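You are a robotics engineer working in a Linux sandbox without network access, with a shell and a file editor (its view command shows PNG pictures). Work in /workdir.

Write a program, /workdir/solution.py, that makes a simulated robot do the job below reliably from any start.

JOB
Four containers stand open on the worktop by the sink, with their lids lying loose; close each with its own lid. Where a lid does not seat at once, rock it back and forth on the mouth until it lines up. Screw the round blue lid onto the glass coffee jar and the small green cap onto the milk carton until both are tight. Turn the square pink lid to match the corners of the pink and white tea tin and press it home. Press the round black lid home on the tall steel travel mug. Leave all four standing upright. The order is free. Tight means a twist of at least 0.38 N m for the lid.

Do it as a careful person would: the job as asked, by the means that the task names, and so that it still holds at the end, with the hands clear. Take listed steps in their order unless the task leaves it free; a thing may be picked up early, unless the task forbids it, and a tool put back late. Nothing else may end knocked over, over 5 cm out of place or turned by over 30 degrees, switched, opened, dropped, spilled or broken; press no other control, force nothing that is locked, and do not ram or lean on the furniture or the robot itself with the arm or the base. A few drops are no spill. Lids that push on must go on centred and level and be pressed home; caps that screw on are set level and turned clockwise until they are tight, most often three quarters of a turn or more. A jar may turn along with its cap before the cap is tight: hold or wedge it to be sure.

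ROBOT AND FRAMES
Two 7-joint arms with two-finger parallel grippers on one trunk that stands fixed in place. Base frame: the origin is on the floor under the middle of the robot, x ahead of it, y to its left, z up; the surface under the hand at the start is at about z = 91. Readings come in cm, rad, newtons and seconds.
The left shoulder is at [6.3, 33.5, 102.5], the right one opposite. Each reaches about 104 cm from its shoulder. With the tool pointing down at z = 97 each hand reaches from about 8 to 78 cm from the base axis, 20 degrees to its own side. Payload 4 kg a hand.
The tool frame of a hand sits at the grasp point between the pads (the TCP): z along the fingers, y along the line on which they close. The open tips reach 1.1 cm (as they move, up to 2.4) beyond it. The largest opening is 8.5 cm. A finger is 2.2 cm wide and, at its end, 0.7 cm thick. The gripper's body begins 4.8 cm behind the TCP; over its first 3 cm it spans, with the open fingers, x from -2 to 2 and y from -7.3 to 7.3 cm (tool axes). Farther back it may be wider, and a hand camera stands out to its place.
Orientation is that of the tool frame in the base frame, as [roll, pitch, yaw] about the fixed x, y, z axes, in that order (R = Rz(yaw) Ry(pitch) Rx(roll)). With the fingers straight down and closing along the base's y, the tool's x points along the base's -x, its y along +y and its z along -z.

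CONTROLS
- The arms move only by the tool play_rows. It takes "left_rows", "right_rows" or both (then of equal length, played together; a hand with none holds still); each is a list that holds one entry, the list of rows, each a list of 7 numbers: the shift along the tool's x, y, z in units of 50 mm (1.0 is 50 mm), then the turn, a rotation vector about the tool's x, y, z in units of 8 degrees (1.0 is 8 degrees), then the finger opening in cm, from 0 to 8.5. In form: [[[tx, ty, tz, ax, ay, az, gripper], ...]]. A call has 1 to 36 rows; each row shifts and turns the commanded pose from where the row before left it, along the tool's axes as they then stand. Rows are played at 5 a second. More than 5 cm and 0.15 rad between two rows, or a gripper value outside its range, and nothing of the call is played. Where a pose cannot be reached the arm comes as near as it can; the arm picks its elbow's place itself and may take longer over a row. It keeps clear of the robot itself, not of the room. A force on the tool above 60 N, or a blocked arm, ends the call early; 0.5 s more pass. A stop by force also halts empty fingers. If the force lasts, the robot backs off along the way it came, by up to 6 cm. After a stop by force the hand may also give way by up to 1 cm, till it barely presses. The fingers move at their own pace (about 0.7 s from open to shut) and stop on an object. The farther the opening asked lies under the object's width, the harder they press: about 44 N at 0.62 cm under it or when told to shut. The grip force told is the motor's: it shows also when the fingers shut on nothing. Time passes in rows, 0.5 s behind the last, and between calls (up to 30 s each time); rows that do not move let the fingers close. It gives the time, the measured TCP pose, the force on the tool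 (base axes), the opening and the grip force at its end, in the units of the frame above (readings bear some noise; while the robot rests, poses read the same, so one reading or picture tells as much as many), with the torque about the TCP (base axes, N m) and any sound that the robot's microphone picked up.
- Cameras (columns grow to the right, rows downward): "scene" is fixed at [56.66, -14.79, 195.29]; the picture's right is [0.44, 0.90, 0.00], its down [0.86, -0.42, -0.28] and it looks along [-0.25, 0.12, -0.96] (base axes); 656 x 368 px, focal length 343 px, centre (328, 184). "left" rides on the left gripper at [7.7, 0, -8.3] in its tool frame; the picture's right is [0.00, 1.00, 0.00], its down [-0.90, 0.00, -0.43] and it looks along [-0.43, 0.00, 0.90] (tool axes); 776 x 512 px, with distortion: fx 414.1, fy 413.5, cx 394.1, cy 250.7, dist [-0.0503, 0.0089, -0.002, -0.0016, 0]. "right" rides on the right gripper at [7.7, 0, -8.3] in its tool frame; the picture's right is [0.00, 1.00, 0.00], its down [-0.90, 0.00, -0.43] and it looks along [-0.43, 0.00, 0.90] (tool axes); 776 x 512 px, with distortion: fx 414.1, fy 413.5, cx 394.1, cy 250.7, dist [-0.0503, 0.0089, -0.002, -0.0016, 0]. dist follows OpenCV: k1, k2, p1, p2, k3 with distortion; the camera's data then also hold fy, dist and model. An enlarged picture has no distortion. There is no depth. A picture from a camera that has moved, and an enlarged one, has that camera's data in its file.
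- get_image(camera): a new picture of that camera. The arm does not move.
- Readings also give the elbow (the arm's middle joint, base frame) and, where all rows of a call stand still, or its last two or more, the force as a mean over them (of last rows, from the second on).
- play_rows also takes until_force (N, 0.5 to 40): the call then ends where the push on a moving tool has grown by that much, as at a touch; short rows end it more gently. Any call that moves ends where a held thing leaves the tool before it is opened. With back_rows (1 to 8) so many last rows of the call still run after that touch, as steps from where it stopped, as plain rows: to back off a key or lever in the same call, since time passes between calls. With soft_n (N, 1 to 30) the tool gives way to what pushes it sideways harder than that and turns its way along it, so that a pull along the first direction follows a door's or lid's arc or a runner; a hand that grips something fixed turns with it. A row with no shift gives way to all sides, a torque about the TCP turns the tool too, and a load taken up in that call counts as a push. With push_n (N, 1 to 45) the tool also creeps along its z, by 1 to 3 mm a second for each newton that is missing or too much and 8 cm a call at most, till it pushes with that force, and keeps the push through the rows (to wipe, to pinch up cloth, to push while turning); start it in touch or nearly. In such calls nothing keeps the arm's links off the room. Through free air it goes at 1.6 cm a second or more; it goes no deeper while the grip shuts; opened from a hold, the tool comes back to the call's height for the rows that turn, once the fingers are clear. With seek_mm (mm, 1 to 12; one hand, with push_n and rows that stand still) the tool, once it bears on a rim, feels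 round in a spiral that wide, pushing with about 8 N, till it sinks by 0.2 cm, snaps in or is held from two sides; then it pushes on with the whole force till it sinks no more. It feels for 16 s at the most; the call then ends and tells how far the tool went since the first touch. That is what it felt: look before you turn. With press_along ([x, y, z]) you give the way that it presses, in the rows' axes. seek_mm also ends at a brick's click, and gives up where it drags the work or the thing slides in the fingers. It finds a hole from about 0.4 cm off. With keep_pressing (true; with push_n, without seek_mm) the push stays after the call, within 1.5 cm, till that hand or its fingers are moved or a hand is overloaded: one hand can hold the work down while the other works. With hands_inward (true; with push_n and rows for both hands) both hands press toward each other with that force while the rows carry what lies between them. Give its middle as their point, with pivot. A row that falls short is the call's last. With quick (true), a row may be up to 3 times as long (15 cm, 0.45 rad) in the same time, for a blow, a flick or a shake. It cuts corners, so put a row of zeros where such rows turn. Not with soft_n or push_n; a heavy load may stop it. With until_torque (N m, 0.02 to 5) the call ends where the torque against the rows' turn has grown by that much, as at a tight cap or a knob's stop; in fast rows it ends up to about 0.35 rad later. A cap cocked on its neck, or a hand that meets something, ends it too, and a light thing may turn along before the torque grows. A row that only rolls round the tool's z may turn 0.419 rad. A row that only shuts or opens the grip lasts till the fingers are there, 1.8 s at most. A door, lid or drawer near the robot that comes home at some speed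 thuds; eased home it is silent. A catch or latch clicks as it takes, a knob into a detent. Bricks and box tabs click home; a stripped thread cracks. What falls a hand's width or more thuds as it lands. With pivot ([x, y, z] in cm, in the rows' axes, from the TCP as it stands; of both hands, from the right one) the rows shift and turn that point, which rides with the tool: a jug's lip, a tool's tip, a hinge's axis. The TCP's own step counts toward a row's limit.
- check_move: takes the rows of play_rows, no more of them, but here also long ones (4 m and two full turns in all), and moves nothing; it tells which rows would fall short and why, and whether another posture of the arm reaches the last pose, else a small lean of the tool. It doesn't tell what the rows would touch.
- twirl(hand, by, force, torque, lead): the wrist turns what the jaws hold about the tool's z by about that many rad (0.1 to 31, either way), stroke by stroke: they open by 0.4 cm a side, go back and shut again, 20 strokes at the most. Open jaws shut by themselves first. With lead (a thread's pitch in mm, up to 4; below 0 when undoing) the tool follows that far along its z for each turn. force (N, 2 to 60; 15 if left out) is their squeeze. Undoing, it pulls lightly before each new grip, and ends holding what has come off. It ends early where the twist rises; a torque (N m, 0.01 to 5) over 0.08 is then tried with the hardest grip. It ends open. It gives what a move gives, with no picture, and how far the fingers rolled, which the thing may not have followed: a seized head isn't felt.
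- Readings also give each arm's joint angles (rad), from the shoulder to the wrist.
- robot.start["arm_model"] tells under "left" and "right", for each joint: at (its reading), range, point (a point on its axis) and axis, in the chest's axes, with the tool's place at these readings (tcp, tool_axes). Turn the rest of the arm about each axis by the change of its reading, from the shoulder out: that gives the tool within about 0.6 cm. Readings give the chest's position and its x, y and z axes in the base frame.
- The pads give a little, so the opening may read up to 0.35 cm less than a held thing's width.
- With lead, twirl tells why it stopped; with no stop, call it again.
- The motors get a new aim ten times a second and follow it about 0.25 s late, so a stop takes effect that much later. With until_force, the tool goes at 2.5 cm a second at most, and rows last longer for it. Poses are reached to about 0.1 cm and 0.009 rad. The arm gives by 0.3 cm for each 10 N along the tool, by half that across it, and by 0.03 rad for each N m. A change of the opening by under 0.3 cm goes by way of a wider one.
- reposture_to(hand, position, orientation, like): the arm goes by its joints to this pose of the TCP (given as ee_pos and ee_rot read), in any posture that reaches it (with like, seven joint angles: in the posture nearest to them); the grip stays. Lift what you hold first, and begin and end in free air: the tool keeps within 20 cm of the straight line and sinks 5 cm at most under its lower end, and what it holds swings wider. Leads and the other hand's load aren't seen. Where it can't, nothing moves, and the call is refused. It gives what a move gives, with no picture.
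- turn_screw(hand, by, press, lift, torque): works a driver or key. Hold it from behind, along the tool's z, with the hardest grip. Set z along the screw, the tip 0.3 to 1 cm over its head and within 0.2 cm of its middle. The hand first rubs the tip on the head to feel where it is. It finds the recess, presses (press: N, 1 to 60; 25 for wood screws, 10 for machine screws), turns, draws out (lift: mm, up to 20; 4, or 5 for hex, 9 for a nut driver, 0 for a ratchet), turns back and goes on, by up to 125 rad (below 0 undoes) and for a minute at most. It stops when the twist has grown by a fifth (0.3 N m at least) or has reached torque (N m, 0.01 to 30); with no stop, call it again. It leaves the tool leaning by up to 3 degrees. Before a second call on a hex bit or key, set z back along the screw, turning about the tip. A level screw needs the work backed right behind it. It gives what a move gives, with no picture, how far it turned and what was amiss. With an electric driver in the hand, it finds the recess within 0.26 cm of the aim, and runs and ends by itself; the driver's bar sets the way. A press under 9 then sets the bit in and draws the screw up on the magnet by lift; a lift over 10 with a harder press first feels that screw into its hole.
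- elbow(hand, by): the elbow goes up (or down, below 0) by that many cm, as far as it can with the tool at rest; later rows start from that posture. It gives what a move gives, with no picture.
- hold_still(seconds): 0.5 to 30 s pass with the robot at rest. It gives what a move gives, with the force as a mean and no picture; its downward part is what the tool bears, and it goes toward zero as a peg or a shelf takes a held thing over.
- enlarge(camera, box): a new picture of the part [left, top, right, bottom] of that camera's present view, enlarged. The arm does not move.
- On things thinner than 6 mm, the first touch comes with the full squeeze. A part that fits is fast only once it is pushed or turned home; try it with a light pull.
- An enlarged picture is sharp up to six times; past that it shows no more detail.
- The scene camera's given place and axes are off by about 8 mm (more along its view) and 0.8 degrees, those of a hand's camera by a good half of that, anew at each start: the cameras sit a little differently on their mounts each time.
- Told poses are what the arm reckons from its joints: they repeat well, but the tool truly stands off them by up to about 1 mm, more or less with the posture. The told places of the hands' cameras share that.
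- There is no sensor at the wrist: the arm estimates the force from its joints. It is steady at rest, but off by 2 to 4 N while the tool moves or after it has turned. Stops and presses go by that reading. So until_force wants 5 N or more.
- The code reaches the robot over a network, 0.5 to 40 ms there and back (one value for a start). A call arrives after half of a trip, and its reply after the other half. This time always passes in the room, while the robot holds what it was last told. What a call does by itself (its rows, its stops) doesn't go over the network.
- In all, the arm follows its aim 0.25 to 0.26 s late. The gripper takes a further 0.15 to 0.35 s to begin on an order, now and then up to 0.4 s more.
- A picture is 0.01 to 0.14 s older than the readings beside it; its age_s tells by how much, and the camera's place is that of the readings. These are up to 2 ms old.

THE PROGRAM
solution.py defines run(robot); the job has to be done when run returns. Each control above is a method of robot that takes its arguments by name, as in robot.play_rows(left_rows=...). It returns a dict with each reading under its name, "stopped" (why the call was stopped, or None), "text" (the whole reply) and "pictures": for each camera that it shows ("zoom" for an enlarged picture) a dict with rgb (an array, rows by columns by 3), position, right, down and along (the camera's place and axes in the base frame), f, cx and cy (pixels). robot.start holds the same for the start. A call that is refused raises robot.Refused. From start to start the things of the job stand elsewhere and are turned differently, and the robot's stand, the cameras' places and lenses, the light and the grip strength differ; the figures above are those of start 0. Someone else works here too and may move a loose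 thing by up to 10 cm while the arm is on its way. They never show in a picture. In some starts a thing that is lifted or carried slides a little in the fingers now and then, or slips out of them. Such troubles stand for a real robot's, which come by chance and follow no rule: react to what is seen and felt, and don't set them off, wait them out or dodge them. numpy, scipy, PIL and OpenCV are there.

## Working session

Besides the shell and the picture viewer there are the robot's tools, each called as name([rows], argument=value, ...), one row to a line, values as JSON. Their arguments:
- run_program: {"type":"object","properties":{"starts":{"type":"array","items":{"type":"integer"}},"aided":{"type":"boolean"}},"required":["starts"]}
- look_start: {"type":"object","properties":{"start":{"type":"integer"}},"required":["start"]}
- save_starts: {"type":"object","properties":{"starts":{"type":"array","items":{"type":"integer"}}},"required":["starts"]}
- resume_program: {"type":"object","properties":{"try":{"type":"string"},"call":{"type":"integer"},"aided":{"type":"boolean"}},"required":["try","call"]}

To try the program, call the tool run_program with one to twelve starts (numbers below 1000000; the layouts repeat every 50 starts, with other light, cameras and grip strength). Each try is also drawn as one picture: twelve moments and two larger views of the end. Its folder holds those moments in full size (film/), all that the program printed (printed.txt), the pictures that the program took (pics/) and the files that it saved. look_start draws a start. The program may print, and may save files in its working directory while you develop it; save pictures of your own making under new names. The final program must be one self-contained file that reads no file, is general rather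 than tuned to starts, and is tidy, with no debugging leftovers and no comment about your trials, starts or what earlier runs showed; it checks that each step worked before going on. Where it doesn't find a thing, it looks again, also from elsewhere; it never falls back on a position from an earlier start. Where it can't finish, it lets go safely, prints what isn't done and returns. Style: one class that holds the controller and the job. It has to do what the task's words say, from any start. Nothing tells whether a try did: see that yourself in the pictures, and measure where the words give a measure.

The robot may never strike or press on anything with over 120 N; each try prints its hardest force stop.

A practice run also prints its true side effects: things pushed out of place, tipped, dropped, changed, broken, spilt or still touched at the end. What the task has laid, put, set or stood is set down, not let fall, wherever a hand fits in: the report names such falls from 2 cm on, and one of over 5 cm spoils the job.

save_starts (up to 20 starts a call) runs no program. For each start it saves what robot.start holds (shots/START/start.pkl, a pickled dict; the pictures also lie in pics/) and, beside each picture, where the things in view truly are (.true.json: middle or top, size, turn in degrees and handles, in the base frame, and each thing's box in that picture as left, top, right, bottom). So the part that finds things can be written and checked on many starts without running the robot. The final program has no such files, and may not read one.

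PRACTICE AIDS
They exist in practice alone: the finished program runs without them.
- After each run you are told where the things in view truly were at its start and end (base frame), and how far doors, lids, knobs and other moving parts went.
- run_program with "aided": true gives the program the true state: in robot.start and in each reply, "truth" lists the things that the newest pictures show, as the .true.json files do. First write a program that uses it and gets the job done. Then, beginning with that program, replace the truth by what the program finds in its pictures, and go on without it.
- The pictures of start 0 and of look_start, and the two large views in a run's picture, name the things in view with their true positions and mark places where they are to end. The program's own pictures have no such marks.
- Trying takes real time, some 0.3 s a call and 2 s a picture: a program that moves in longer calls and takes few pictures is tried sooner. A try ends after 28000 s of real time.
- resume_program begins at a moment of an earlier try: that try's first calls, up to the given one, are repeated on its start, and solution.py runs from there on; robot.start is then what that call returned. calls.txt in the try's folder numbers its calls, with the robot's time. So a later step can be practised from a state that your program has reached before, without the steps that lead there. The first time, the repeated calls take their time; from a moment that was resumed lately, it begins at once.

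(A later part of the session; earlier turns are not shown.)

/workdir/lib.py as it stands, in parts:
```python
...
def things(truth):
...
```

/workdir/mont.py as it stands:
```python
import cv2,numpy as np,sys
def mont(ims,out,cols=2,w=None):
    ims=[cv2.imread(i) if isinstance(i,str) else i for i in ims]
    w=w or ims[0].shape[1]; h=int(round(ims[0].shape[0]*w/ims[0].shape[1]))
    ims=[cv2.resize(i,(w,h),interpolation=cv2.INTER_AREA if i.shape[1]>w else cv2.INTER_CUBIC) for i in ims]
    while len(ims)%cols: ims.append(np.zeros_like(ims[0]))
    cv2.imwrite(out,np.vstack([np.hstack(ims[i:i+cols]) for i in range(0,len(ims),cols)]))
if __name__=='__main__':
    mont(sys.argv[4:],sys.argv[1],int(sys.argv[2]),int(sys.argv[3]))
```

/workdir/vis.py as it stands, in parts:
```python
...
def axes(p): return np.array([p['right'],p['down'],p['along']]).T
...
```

View /workdir/tmp/a.png

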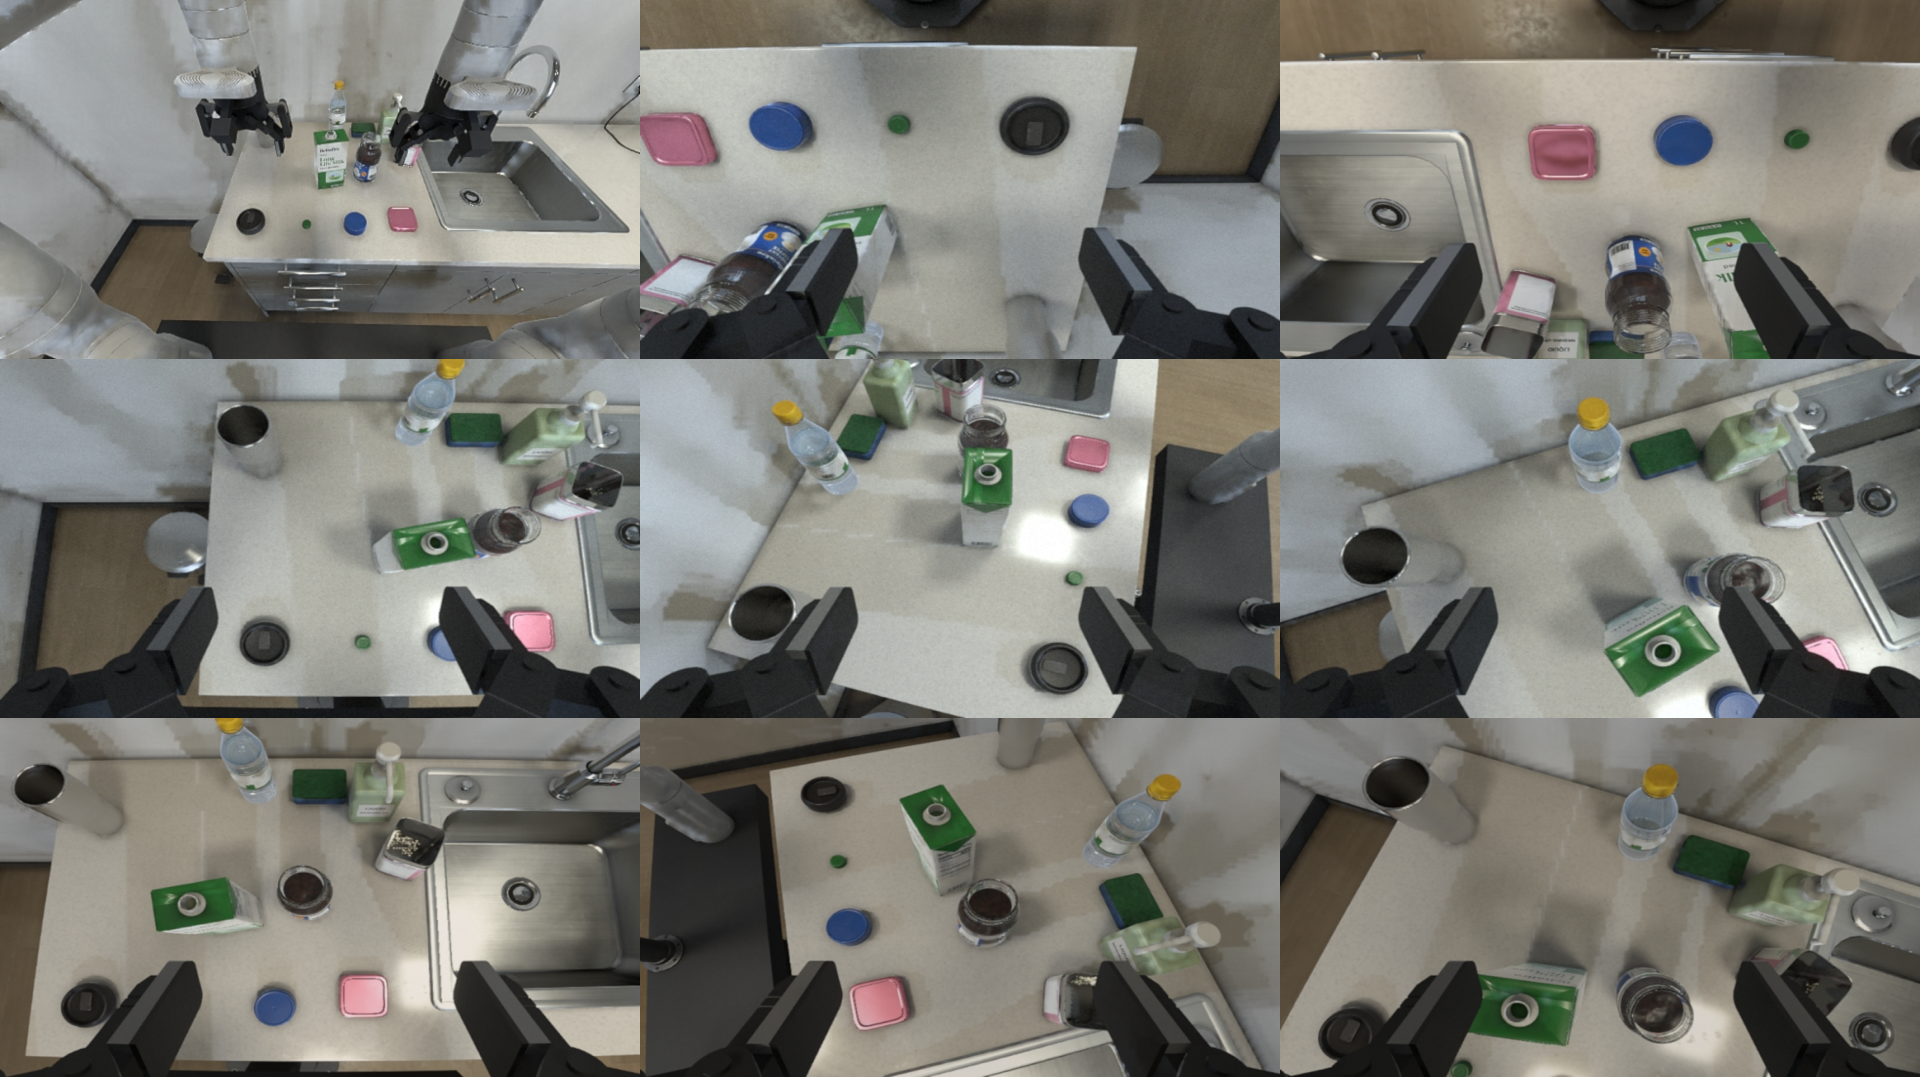

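View /workdir/tmp/b.png

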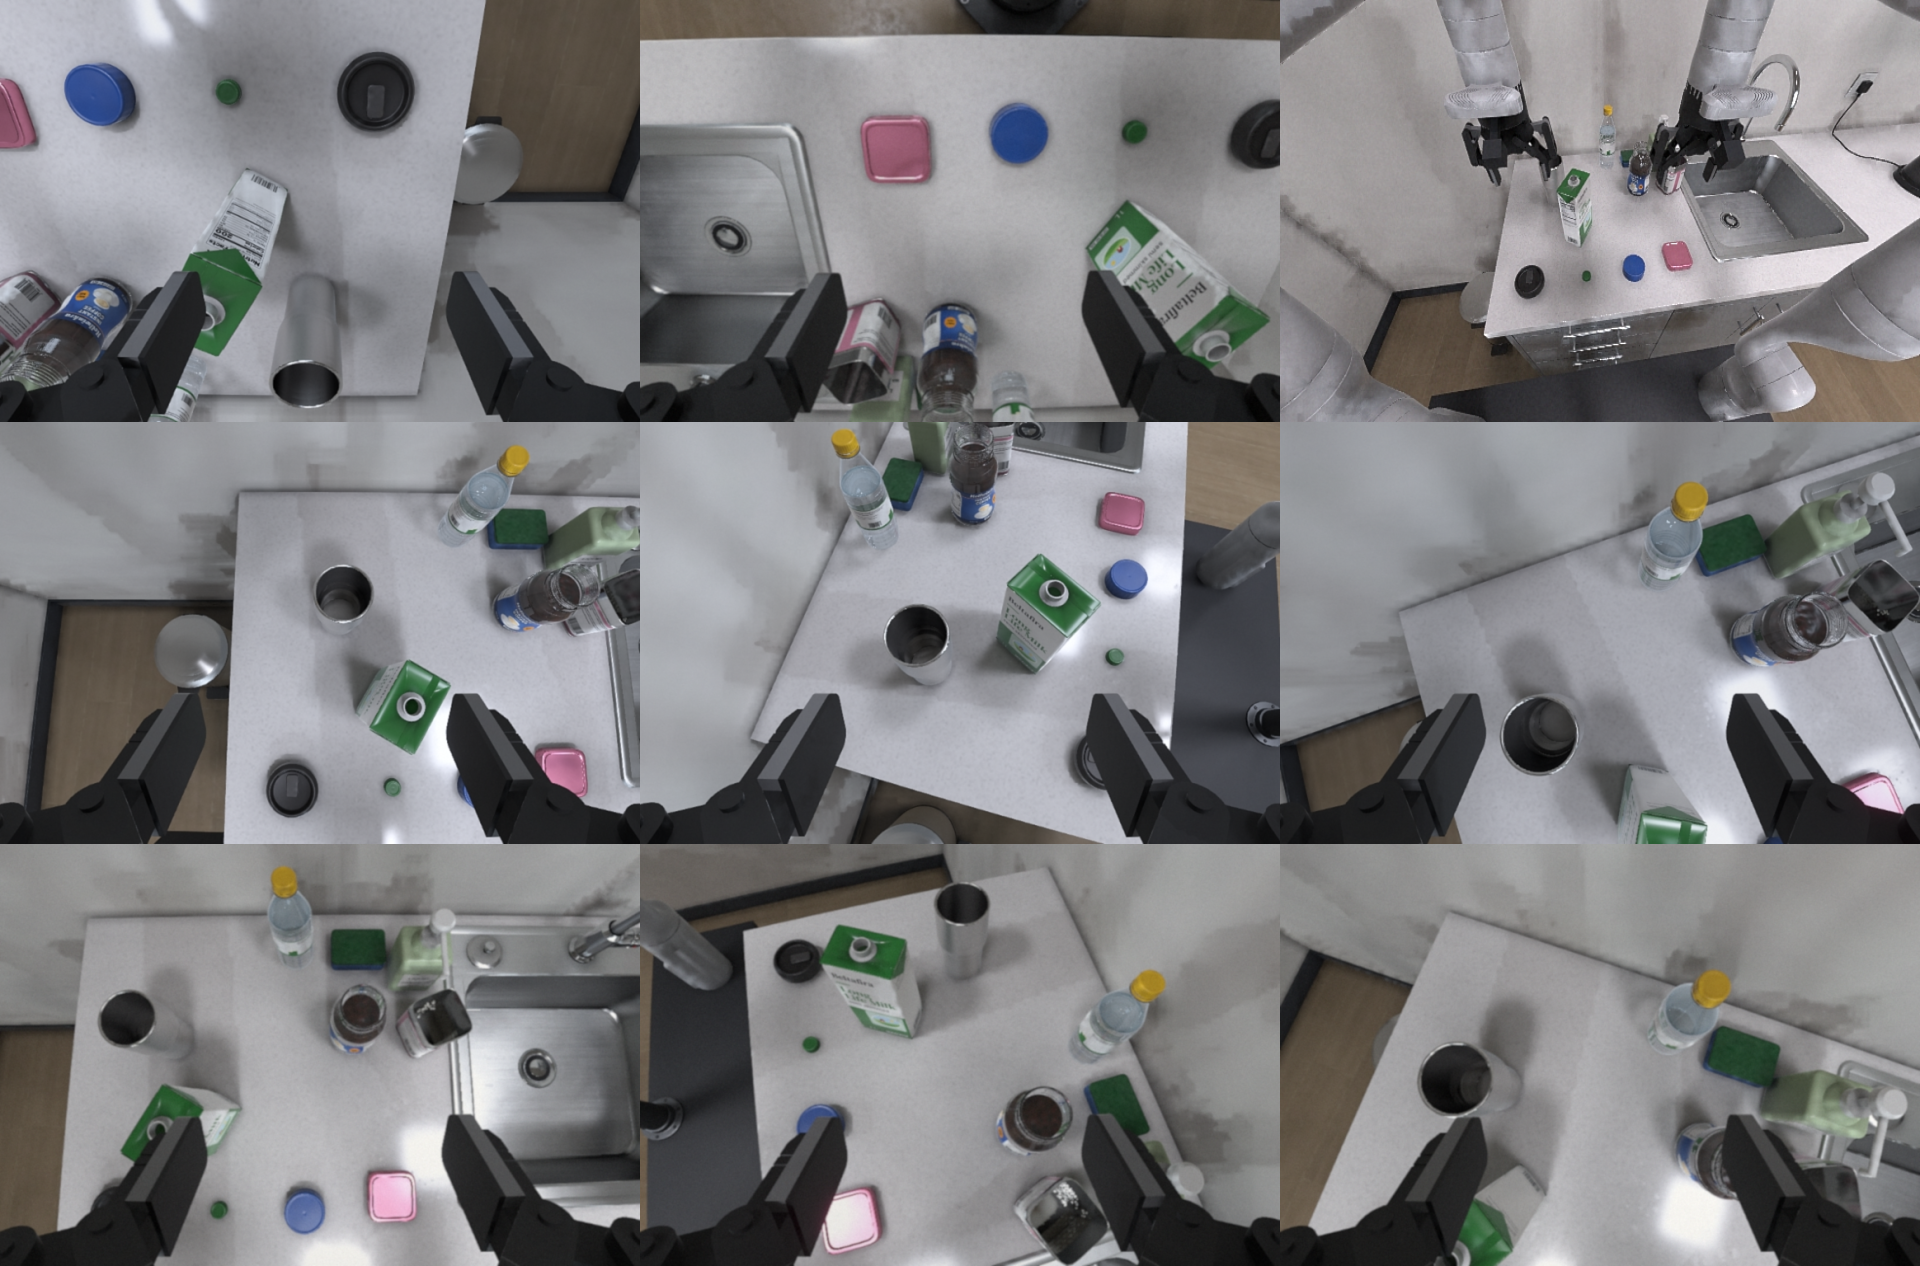

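```bash
cd /workdir && cat > tmp/ba.py <<'E'
import sys,pickle,glob,time
sys.path.insert(0,'/workdir')
from lib import *; from vis import *
from scipy.optimize import least_squares
np.set_printoptions(precision=3,suppress=True,linewidth=200)
sift=cv2.SIFT_create(3000,contrastThreshold=0.012)
def feats(s):
    p=s['pic']; g=cv2.cvtColor(p['rgb'],cv2.COLOR_RGB2GRAY)
    m=np.full(g.shape,255,np.uint8)
    cv2.fillPoly(m,[np.array([[0,410],[120,390],[190,300],[285,300],[285,410],[210,512],[0,512]]),np.array([[776,410],[656,390],[600,300],[500,300],[500,410],[580,512],[776,512]])],0)
    k,d=sift.detectAndCompute(g,m)
    K,D=KD(p); uv=np.array([a.pt for a in k])-0.25
    n=cv2.undistortPoints(uv.reshape(-1,1,2),K,D).reshape(-1,2)
    d=np.sqrt(d/d.sum(1,keepdims=True))
    return np.c_[n,np.ones(len(n))],d,np.array([a.size for a in k])
def calib(S,intr=False):
    F=[feats(s) for s in S]; M=[]
    for i in range(len(S)):
        for j in range(i):
            sim=F[i][1]@F[j][1].T; b=sim.argmax(1); a=np.arange(len(b))
            top=-np.partition(-sim,1,axis=1)[:,:2]; dd=np.sqrt(np.maximum(2-2*top,1e-9))
            ok=(dd[:,0]<0.8*dd[:,1])&(sim.argmax(0)[b]==a)
            for u,v in zip(a[ok],b[ok]): M.append((i,j,*F[i][0][u],*F[j][0][v],max(F[i][2][u],F[j][2][v])))
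    M=np.array(M); I=M[:,0].astype(int); J=M[:,1].astype(int)
    H=np.array([s['cam']=='right' for s in S]).astype(int)
    C0=np.array([axes(s['pic']) for s in S]); c0=np.array([s['pic']['position'] for s in S])
    def cams(x):
        x=x.reshape(2,-1)[H]
        return c0+np.einsum('nij,nj->ni',C0,x[:,:3]),C0@Rot.from_rotvec(np.radians(x[:,3:6])).as_matrix(),x[:,6:]
    def res(x,sel,full=False):
        c,C,k=cams(x); i,j=I[sel],J[sel]
        a=M[sel,2:5].copy(); b=M[sel,5:8].copy()
        if intr: a[:,2]+=k[i,0]/100; b[:,2]+=k[j,0]/100
        a=np.einsum('nij,nj->ni',C[i],a); b=np.einsum('nij,nj->ni',C[j],b)
        n=np.cross(a,b); nn=(n*n).sum(1); d=c[j]-c[i]
        ta=(np.cross(d,b)*n).sum(1)/nn; tb=(np.cross(d,a)*n).sum(1)/nn
        r=(d*n).sum(1)/np.sqrt(nn)*414/np.hypot(ta,tb)
        if full: return r,c[i]+a*ta[:,None],ta,tb
        return r
    x=np.zeros(14 if intr else 12); allm=np.ones(len(M),bool)
    for thr,sc in((16,4),(5,1.5),(2,0.5),(1.5,0.4)):
        r,X,ta,tb=res(x,allm,True); sel=(abs(r)<thr)&(ta>10)&(tb>10)&(X[:,2]>-10)&(X[:,2]<125)
        w=1/np.sqrt(1+(M[sel,8]/6)**2)
        o=least_squares(lambda x:np.r_[w*res(x,sel),x*0.4],x,loss='cauchy',f_scale=sc); x=o.x
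    r=res(x,sel); sd=np.sqrt(np.diag(np.linalg.inv(o.jac.T@o.jac)))*0.4
    return x.reshape(2,-1),sel.sum(),np.median(abs(r)),sd.reshape(2,-1),cams(x)
if __name__=='__main__':
  for f in sorted(glob.glob('runs/012*/shots.pkl')):
    S=pickle.load(open(f,'rb')); t=time.time()
    for intr in(0,1):
        x,n,m,sd,_=calib(S,intr)
        print(f[9:17],n,round(m,2),x[0],x[1],round(time.time()-t,1))
  print(sd)
  print({k:v for k,v in S[0]['pic'].items() if k!='rgb'}); print(S[0]['truth'][:3])
E
python tmp/ba.py
```

```text
start100 177 0.46 [ 0.26  -0.628 -0.538 -0.059 -0.121  0.446] [ 0.315 -0.053  0.199  0.01  -0.104  0.389] 0.7
start100 178 0.42 [ 0.221 -0.653 -0.627 -0.095 -0.092  0.433  0.403] [ 0.315 -0.103  0.438 -0.073 -0.124  0.373 -0.475] 1.3
start101 266 0.42 [ 0.143 -0.468 -1.112 -0.234 -0.311  0.176] [-0.003 -0.653  0.271 -0.316 -0.03   0.081] 0.7
start101 265 0.41 [ 0.092 -0.481 -0.961 -0.265 -0.269  0.155 -0.087] [ 0.007 -0.685  0.616 -0.373 -0.044  0.056 -0.574] 1.5
start102 334 0.43 [ 0.454  0.126 -0.264  0.228  0.306  0.12 ] [ 0.075  0.17  -0.362 -0.106 -0.543  0.484] 0.7
start102 335 0.44 [ 0.448  0.083 -0.447  0.189  0.312  0.119  0.204] [ 0.07   0.071 -0.231 -0.196 -0.54   0.492 -0.361] 1.3
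start103 427 0.34 [-0.066 -0.375 -0.135 -0.174 -0.036  0.372] [ 0.139  0.064 -0.422 -0.201  0.465  0.209] 0.6
start103 426 0.34 [-0.067 -0.309 -0.309 -0.104 -0.038  0.378  0.414] [ 0.137  0.062 -0.391 -0.203  0.471  0.217  0.004] 1.2
start105 244 0.36 [ 0.114 -0.738 -0.254 -0.029 -0.136 -0.315] [ 0.374  0.277 -0.695  0.022 -0.346 -1.441] 0.6
start105 249 0.37 [ 0.144 -0.611 -0.66   0.126 -0.159 -0.2    0.699] [ 0.401  0.063  0.108 -0.255 -0.34  -1.159 -1.74 ] 1.3
start106 269 0.45 [-0.038 -0.121  0.148 -0.158 -0.266 -0.296] [-0.129 -0.34  -0.148 -0.553  0.682  0.301] 0.6
start106 268 0.42 [-0.051 -0.181  0.25  -0.206 -0.259 -0.299 -0.409] [-0.133 -0.395  0.213 -0.607  0.691  0.288 -0.963] 1.2
start108 338 0.41 [-0.397 -0.213 -0.518  0.319  0.342 -0.037] [ 0.109 -0.013  0.786 -0.107  0.238  0.07 ] 0.7
start108 337 0.39 [-0.399 -0.243 -0.515  0.289  0.345 -0.04   0.015] [ 0.098  0.032  0.513 -0.062  0.245  0.071  0.502] 1.5
start109 198 0.39 [-0.287 -0.382 -0.168 -0.579  0.64  -0.086] [ 0.322 -0.409 -0.319  0.049  0.17   0.453] 0.7
start109 196 0.34 [-0.246 -0.462  0.198 -0.669  0.6   -0.115 -0.961] [ 0.335 -0.394 -0.345  0.085  0.157  0.443 -0.016] 1.4
start110 414 0.31 [-0.132  0.274 -0.149 -0.141  0.258  0.113] [-0.557 -0.106 -1.117 -0.096 -0.136 -0.381] 0.7
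start110 414 0.3 [-0.148  0.269 -0.34  -0.152  0.273  0.114  0.404] [-0.581 -0.133 -1.119 -0.126 -0.116 -0.376  0.038] 1.4
start119 744 0.27 [-0.241 -0.17  -1.187  0.112 -0.033  0.262] [-0.196 -0.188 -0.197 -0.401  0.131  0.334] 0.8
start119 745 0.27 [-0.224 -0.261 -0.724  0.018 -0.045  0.256 -0.863] [-0.182 -0.198 -0.169 -0.413  0.119  0.346 -0.036] 1.6
[[0.035 0.053 0.153 0.051 0.032 0.029 0.257]
 [0.032 0.051 0.141 0.051 0.027 0.024 0.241]]
{'position': array([ 24.86,  18.7 , 130.69]), 'right': array([-0.001,  1.   , -0.002]), 'down': array([0.902, 0.002, 0.431]), 'along': array([ 0.431, -0.001, -0.902]), 'f': 414.1, 'cx': 394.1, 'cy': 250.7, 'fy': 413.5, 'dist': array([-0.05 ,  0.009, -0.002, -0.002,  0.   ]), 'model': 'radial', 'age_s': 0.046}
[{'name': 'coffee jar', 'centre': [65.9, -1.1, 99.1], 'size': [8.0, 8.0, 16.3], 'yaw': -178.0, 'tilt': 0, 'foot_top_z': [91.0, 107.3]}, {'name': 'tea tin', 'centre': [55.0, -23.6, 96.6], 'size': [7.4, 7.4, 11.3], 'yaw': 53.0, 'tilt': 0, 'foot_top_z': [91.0, 102.3]}, {'name': 'long life milk carton', 'centre': [77.2, 25.7, 101.1], 'size': [9.0, 6.1, 20.3], 'yaw': 112.0, 'tilt': 0, 'foot_top_z': [91.0, 111.3]}]
```

```bash
cd /workdir && ls runs/002_start0/pics runs/008_start50/pics runs/009_start50/pics runs/011_start57/pics runs/006_start50/pics | grep -v json | tr '\n' ' '; python mont.py tmp/a.png 4 480 $(ls runs/002_start0/pics/*.png | tail -n +4 | head -16)
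```

```text
runs/002_start0/pics: 000_left.png 000_right.png 000_scene.png 004_right.png 009_right.png 014_right.png 019_right.png 023_right.png 024_zoom.png 026_right.png 027_zoom.png 029_right.png 030_zoom.png  runs/006_start50/pics: 000_left.png 000_right.png 000_scene.png  runs/008_start50/pics: 000_left.png 000_right.png 000_scene.png 015_right.png 017_right.png  runs/009_start50/pics: 000_left.png 000_right.png 000_scene.png 016_left.png 019_zoom.png 025_zoom.png 044_zoom.png 049_left.png  runs/011_start57/pics: 000_left.png 000_right.png 000_scene.png 018_right.png 022_left.png 025_left.png 065_left.png 
```

View /workdir/tmp/a.png

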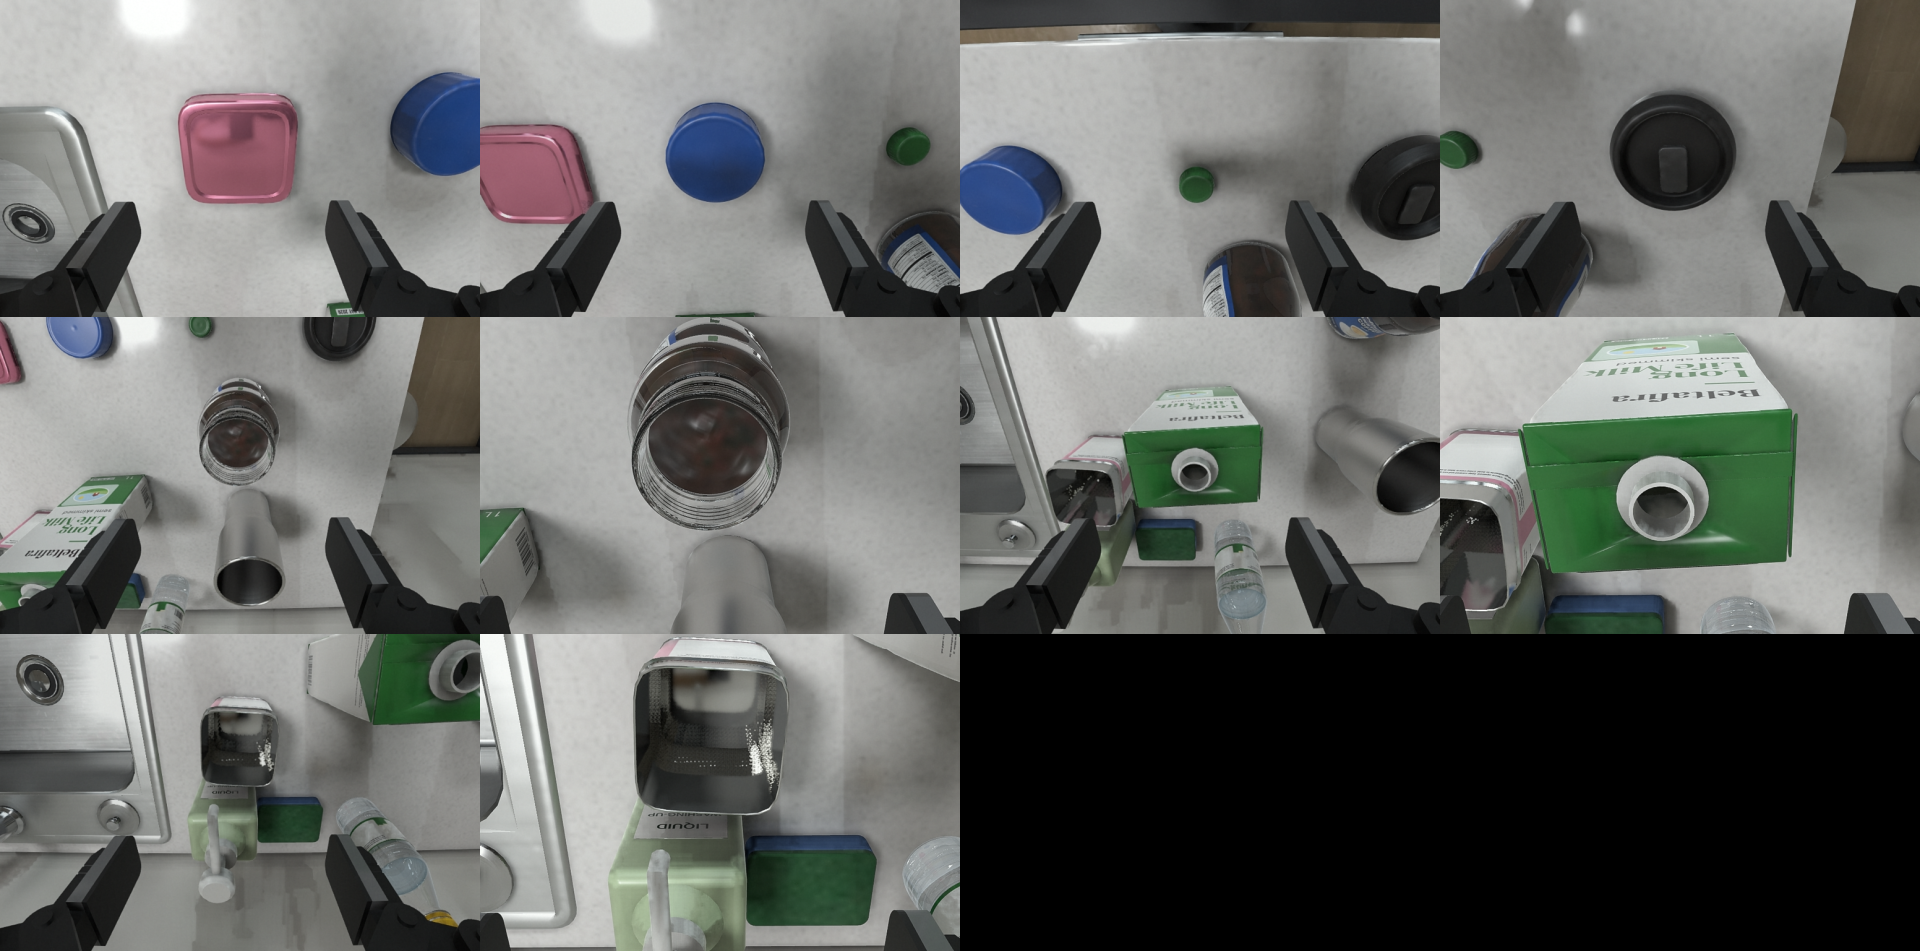

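```bash
cd /workdir && python mont.py tmp/a.png 3 640 runs/008_start50/pics/01*.png runs/009_start50/pics/016_left.png runs/009_start50/pics/019_zoom.png runs/009_start50/pics/025_zoom.png runs/009_start50/pics/049_left.png runs/011_start57/pics/0[126][2-8]*.png
```

```text
(no output)
```

View /workdir/tmp/a.png

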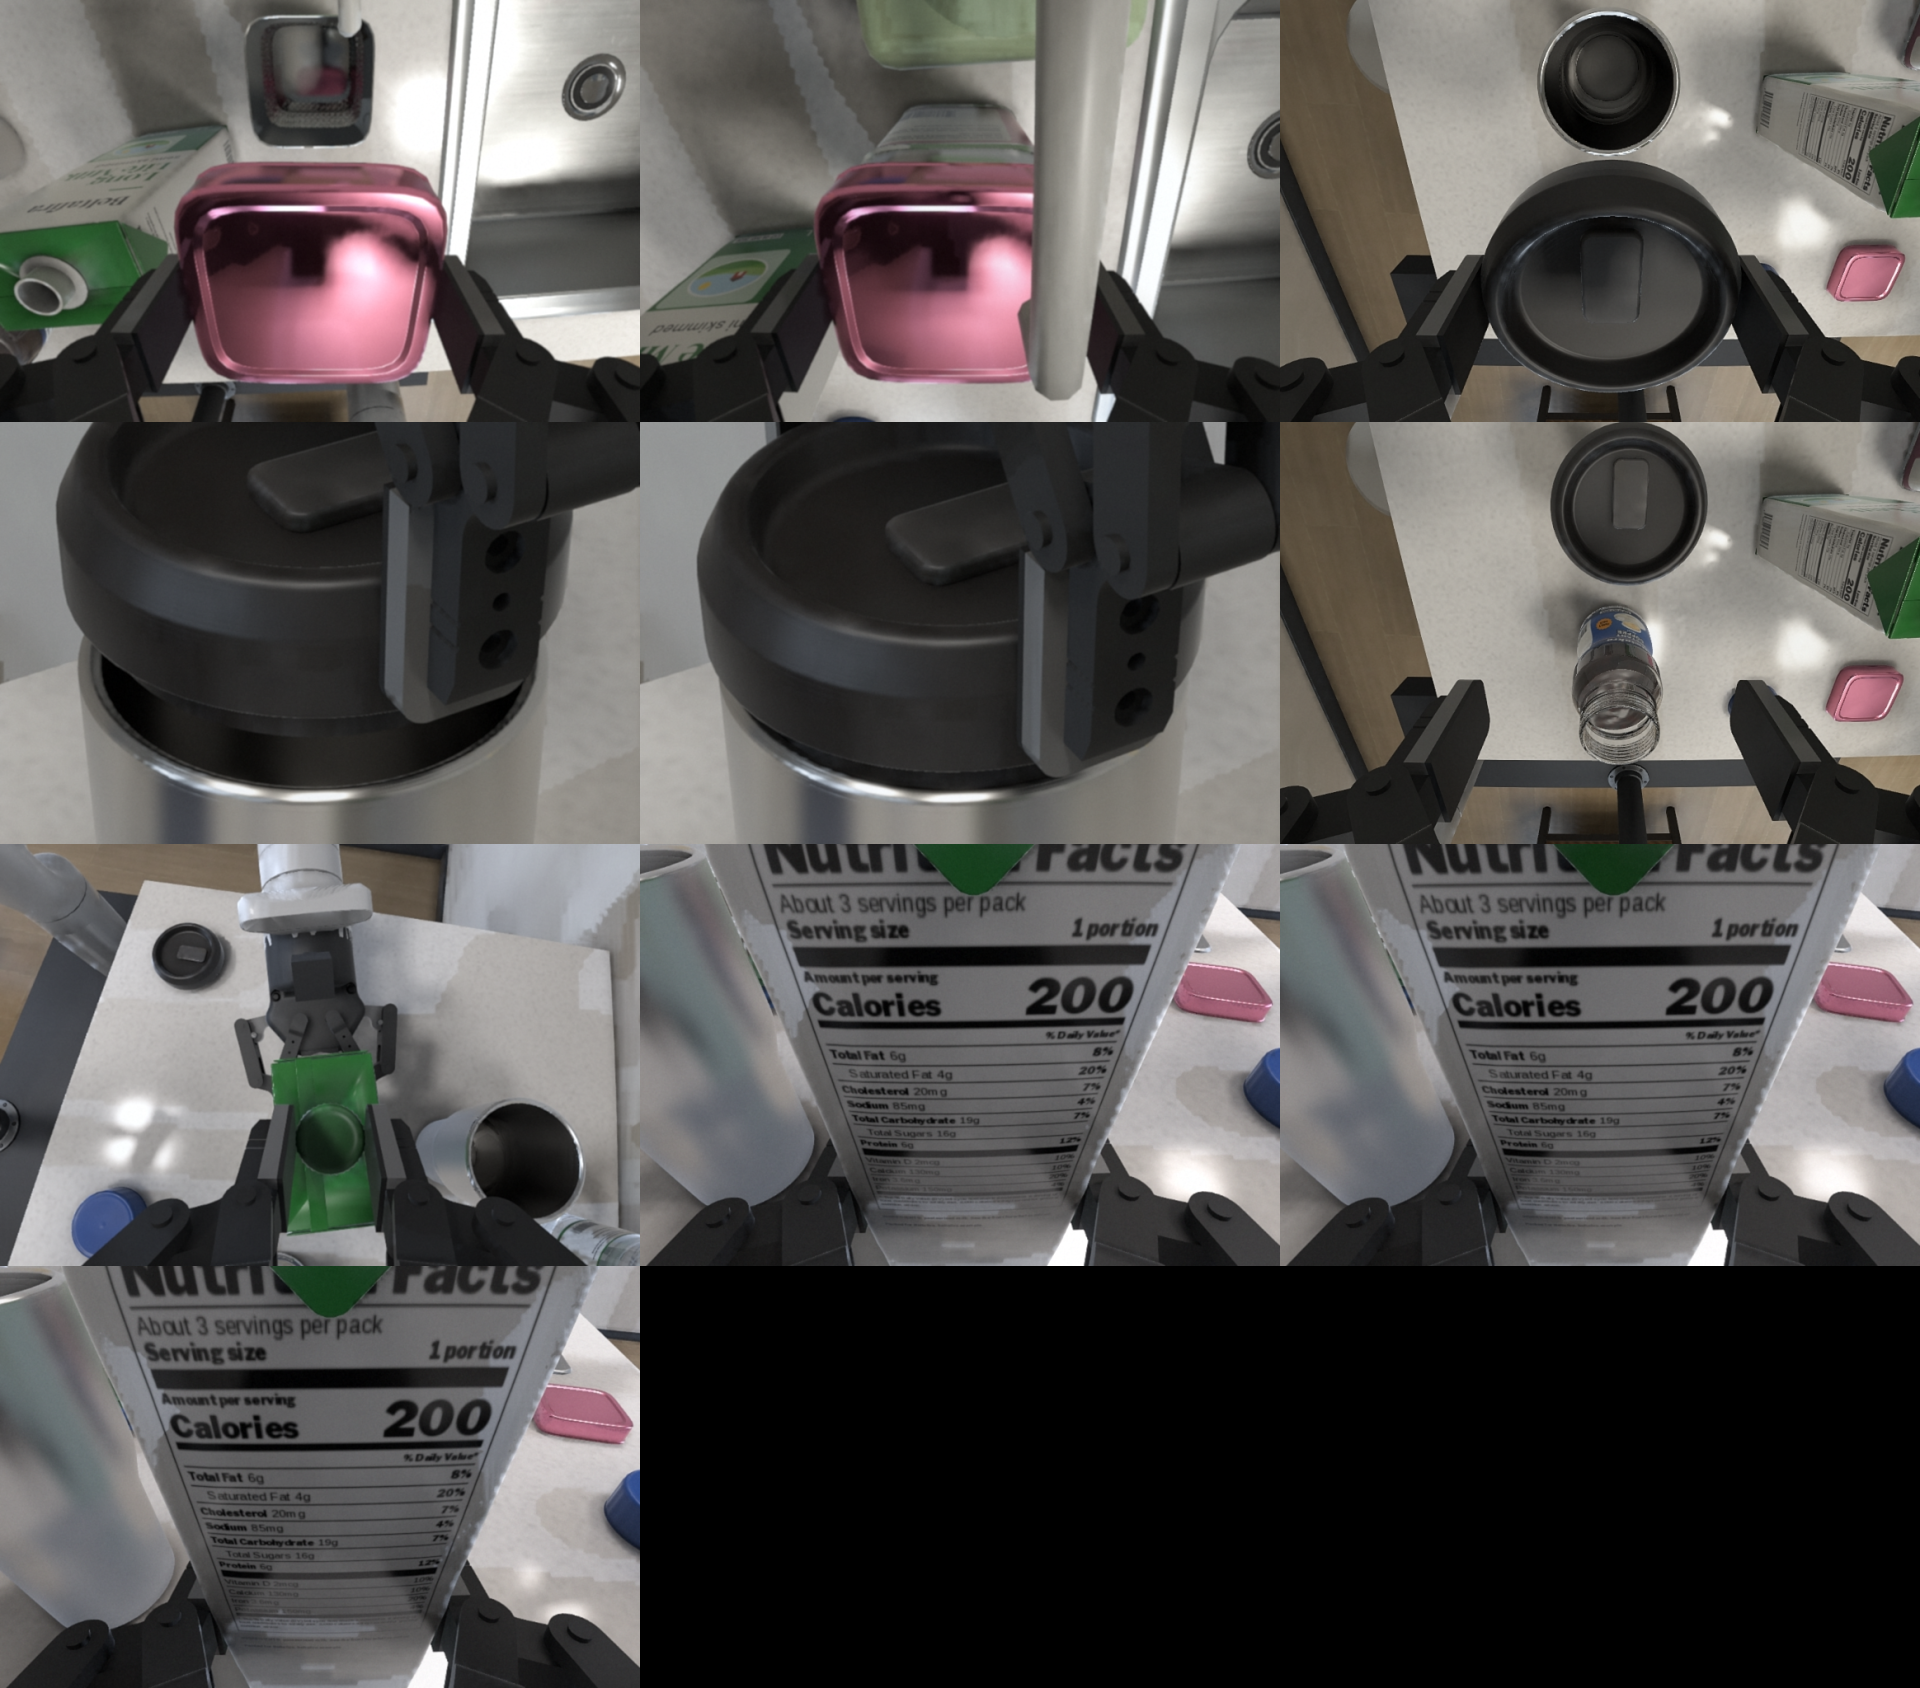

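```bash
cd /workdir && cat > tmp/lay.py <<'E'
import json,glob,sys
sys.path.insert(0,'/workdir')
from lib import *
L={}
for s in range(20):
    T={}
    for f in glob.glob(f'shots/{s}/pics/*.true.json'):
        j=json.load(open(f)); th=j['things'] if isinstance(j,dict) else j
        T.update(things(th))
        for t in th:
            if t['name'] not in('lid','coffee jar','tea tin','long life milk carton','travel mug'): T[t['name']]=t
    L[s]=T
    print(s,' '.join(f"{k[:6]}({T[k]['centre'][0]:.0f},{T[k]['centre'][1]:.0f}"+(f",{T[k]['yaw']:.0f})" if k in('tin','carton') else ')') for k in ['pink','black','jar','tin','carton','mug']+[k for k in T if 'soap' in k or 'liquid' in k or 'bottle' in k] if k in T))
print(set(k for T in L.values() for k in T))
pickle.dump(L,open('tmp/layouts.pkl','wb'))
E
python tmp/lay.py
```

```text
0 pink(30,-28) black(28,16) jar(38,4) tin(58,-27,-4) carton(51,-14,93) mug(54,5) washin(67,-29)
1 pink(40,-23) black(38,21) jar(58,-14) tin(67,-30,-22) carton(55,-2,-78) mug(75,23)
2 pink(40,-28) black(38,16) jar(52,-19) tin(71,-18,104) carton(60,3,80) mug(51,22)
3 pink(40,-23) black(38,21) jar(58,-12) tin(66,-25,-25) carton(69,9,-120) mug(52,23)
4 pink(35,-23) black(33,21) jar(46,-2) tin(55,-20,-119) carton(48,19,79) mug(61,16)
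5 pink(30,-18) black(28,26) jar(40,-8) tin(39,-23,88) carton(57,19,-110) mug(46,5) washin(67,-24) washin(68,-24) water (72,-4)
6 pink(35,-28) black(33,16) jar(62,-22) tin(62,-34,112) carton(47,1,150) mug(61,9) washin(72,-32)
7 pink(30,-18) black(28,26) jar(46,-8) tin(48,-24,162) carton(48,8,106) mug(61,9) washin(67,-18) washin(68,-18) water (72,2)
8 pink(40,-28) black(38,16) jar(50,-16) tin(66,-26,-51) carton(77,0,-59) mug(60,8)
9 pink(30,-28) black(28,16) jar(49,-9) tin(53,-35,111) carton(49,5,-126) mug(46,21) washin(62,-25) washin(63,-25) water (67,-5)
10 pink(40,-28) jar(72,-0) tin(66,-35,-63) carton(66,-16,-5) mug(54,1)
11 pink(35,-23) black(33,21) jar(62,10) tin(58,-14,150) carton(44,7,157) mug(60,25) washin(68,-20) washin(69,-20)
12 pink(30,-23) black(28,21) jar(41,-16) tin(55,-15,-131) carton(42,8,145) mug(61,12) washin(67,-26) washin(68,-26)
13 pink(40,-23) black(38,21) jar(45,1) tin(58,-26,-19) carton(63,-2,-72) mug(51,26)
14 pink(30,-23) black(28,21) jar(48,-11) tin(54,-26,81) carton(61,3,-37) mug(56,20) washin(67,-28) washin(68,-28)
15 pink(35,-23) black(33,21) jar(65,-1) tin(59,-24,85) carton(48,1,23) mug(54,13) washin(72,-26)
16 pink(35,-23) black(33,21) jar(61,-12) tin(63,-28,-134) carton(56,3,-169) mug(64,18) washin(72,-25)
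17 pink(35,-23) black(33,21) jar(44,-10) tin(61,-21,135) carton(66,3,-151) mug(52,7) washin(72,-27)
18 pink(35,-23) black(33,21) jar(58,7) tin(54,-26,7) carton(62,-11,100) mug(67,20) washin(72,-26)
19 pink(40,-23) black(38,21) jar(66,-1) tin(55,-24,52) carton(77,26,112) mug(64,26)
{'mug', 'pink', 'washing-up liquid pump', 'black', 'carton', 'blue', 'tin', 'green', 'water bottle', 'washing-up liquid', 'jar'}
```

```bash
cd /workdir && cat > tmp/f1.py <<'E'
import sys,pickle,glob,time
sys.path.insert(0,'/workdir')
from lib import *; from vis import *
for f in sorted(glob.glob('runs/012*/shots.pkl')):
    S=pickle.load(open(f,'rb'))
    T={}
    for s in S:
        for t in s['truth']:
            k=t['name']+str(t.get('size'))
            if k in T and np.linalg.norm(np.subtract(T[k]['centre'],t['centre']))>0.3: print('MOVED',f,k,T[k]['centre'],t['centre'])
            T[k]=t
    print(f[9:17],[(t['name'],t['centre'],t['yaw']) for t in T.values() if t['name'] not in('lid','coffee jar','tea tin','long life milk carton','travel mug')])
print(T)
S=pickle.load(open('runs/012_start119/shots.pkl','rb'))
ims=[]
for h in('left','right'):
    a=np.median([s['pic']['rgb'] for s in S if s['cam']==h],0)[280:,:,::-1]
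    a=(255*(a/255)**0.55).astype(np.uint8)
    ims.append(cv2.resize(a,None,fx=2.5,fy=2.5,interpolation=cv2.INTER_CUBIC))
cv2.imwrite('tmp/a.png',np.vstack(ims))
E
python tmp/f1.py
```

```text
Traceback (most recent call last):
  File "/workdir/tmp/f1.py", line 12, in <module>
    print(f[9:17],[(t['name'],t['centre'],t['yaw']) for t in T.values() if t['name'] not in('lid','coffee jar','tea tin','long life milk carton','travel mug')])
                                          ~^^^^^^^
KeyError: 'yaw'
```

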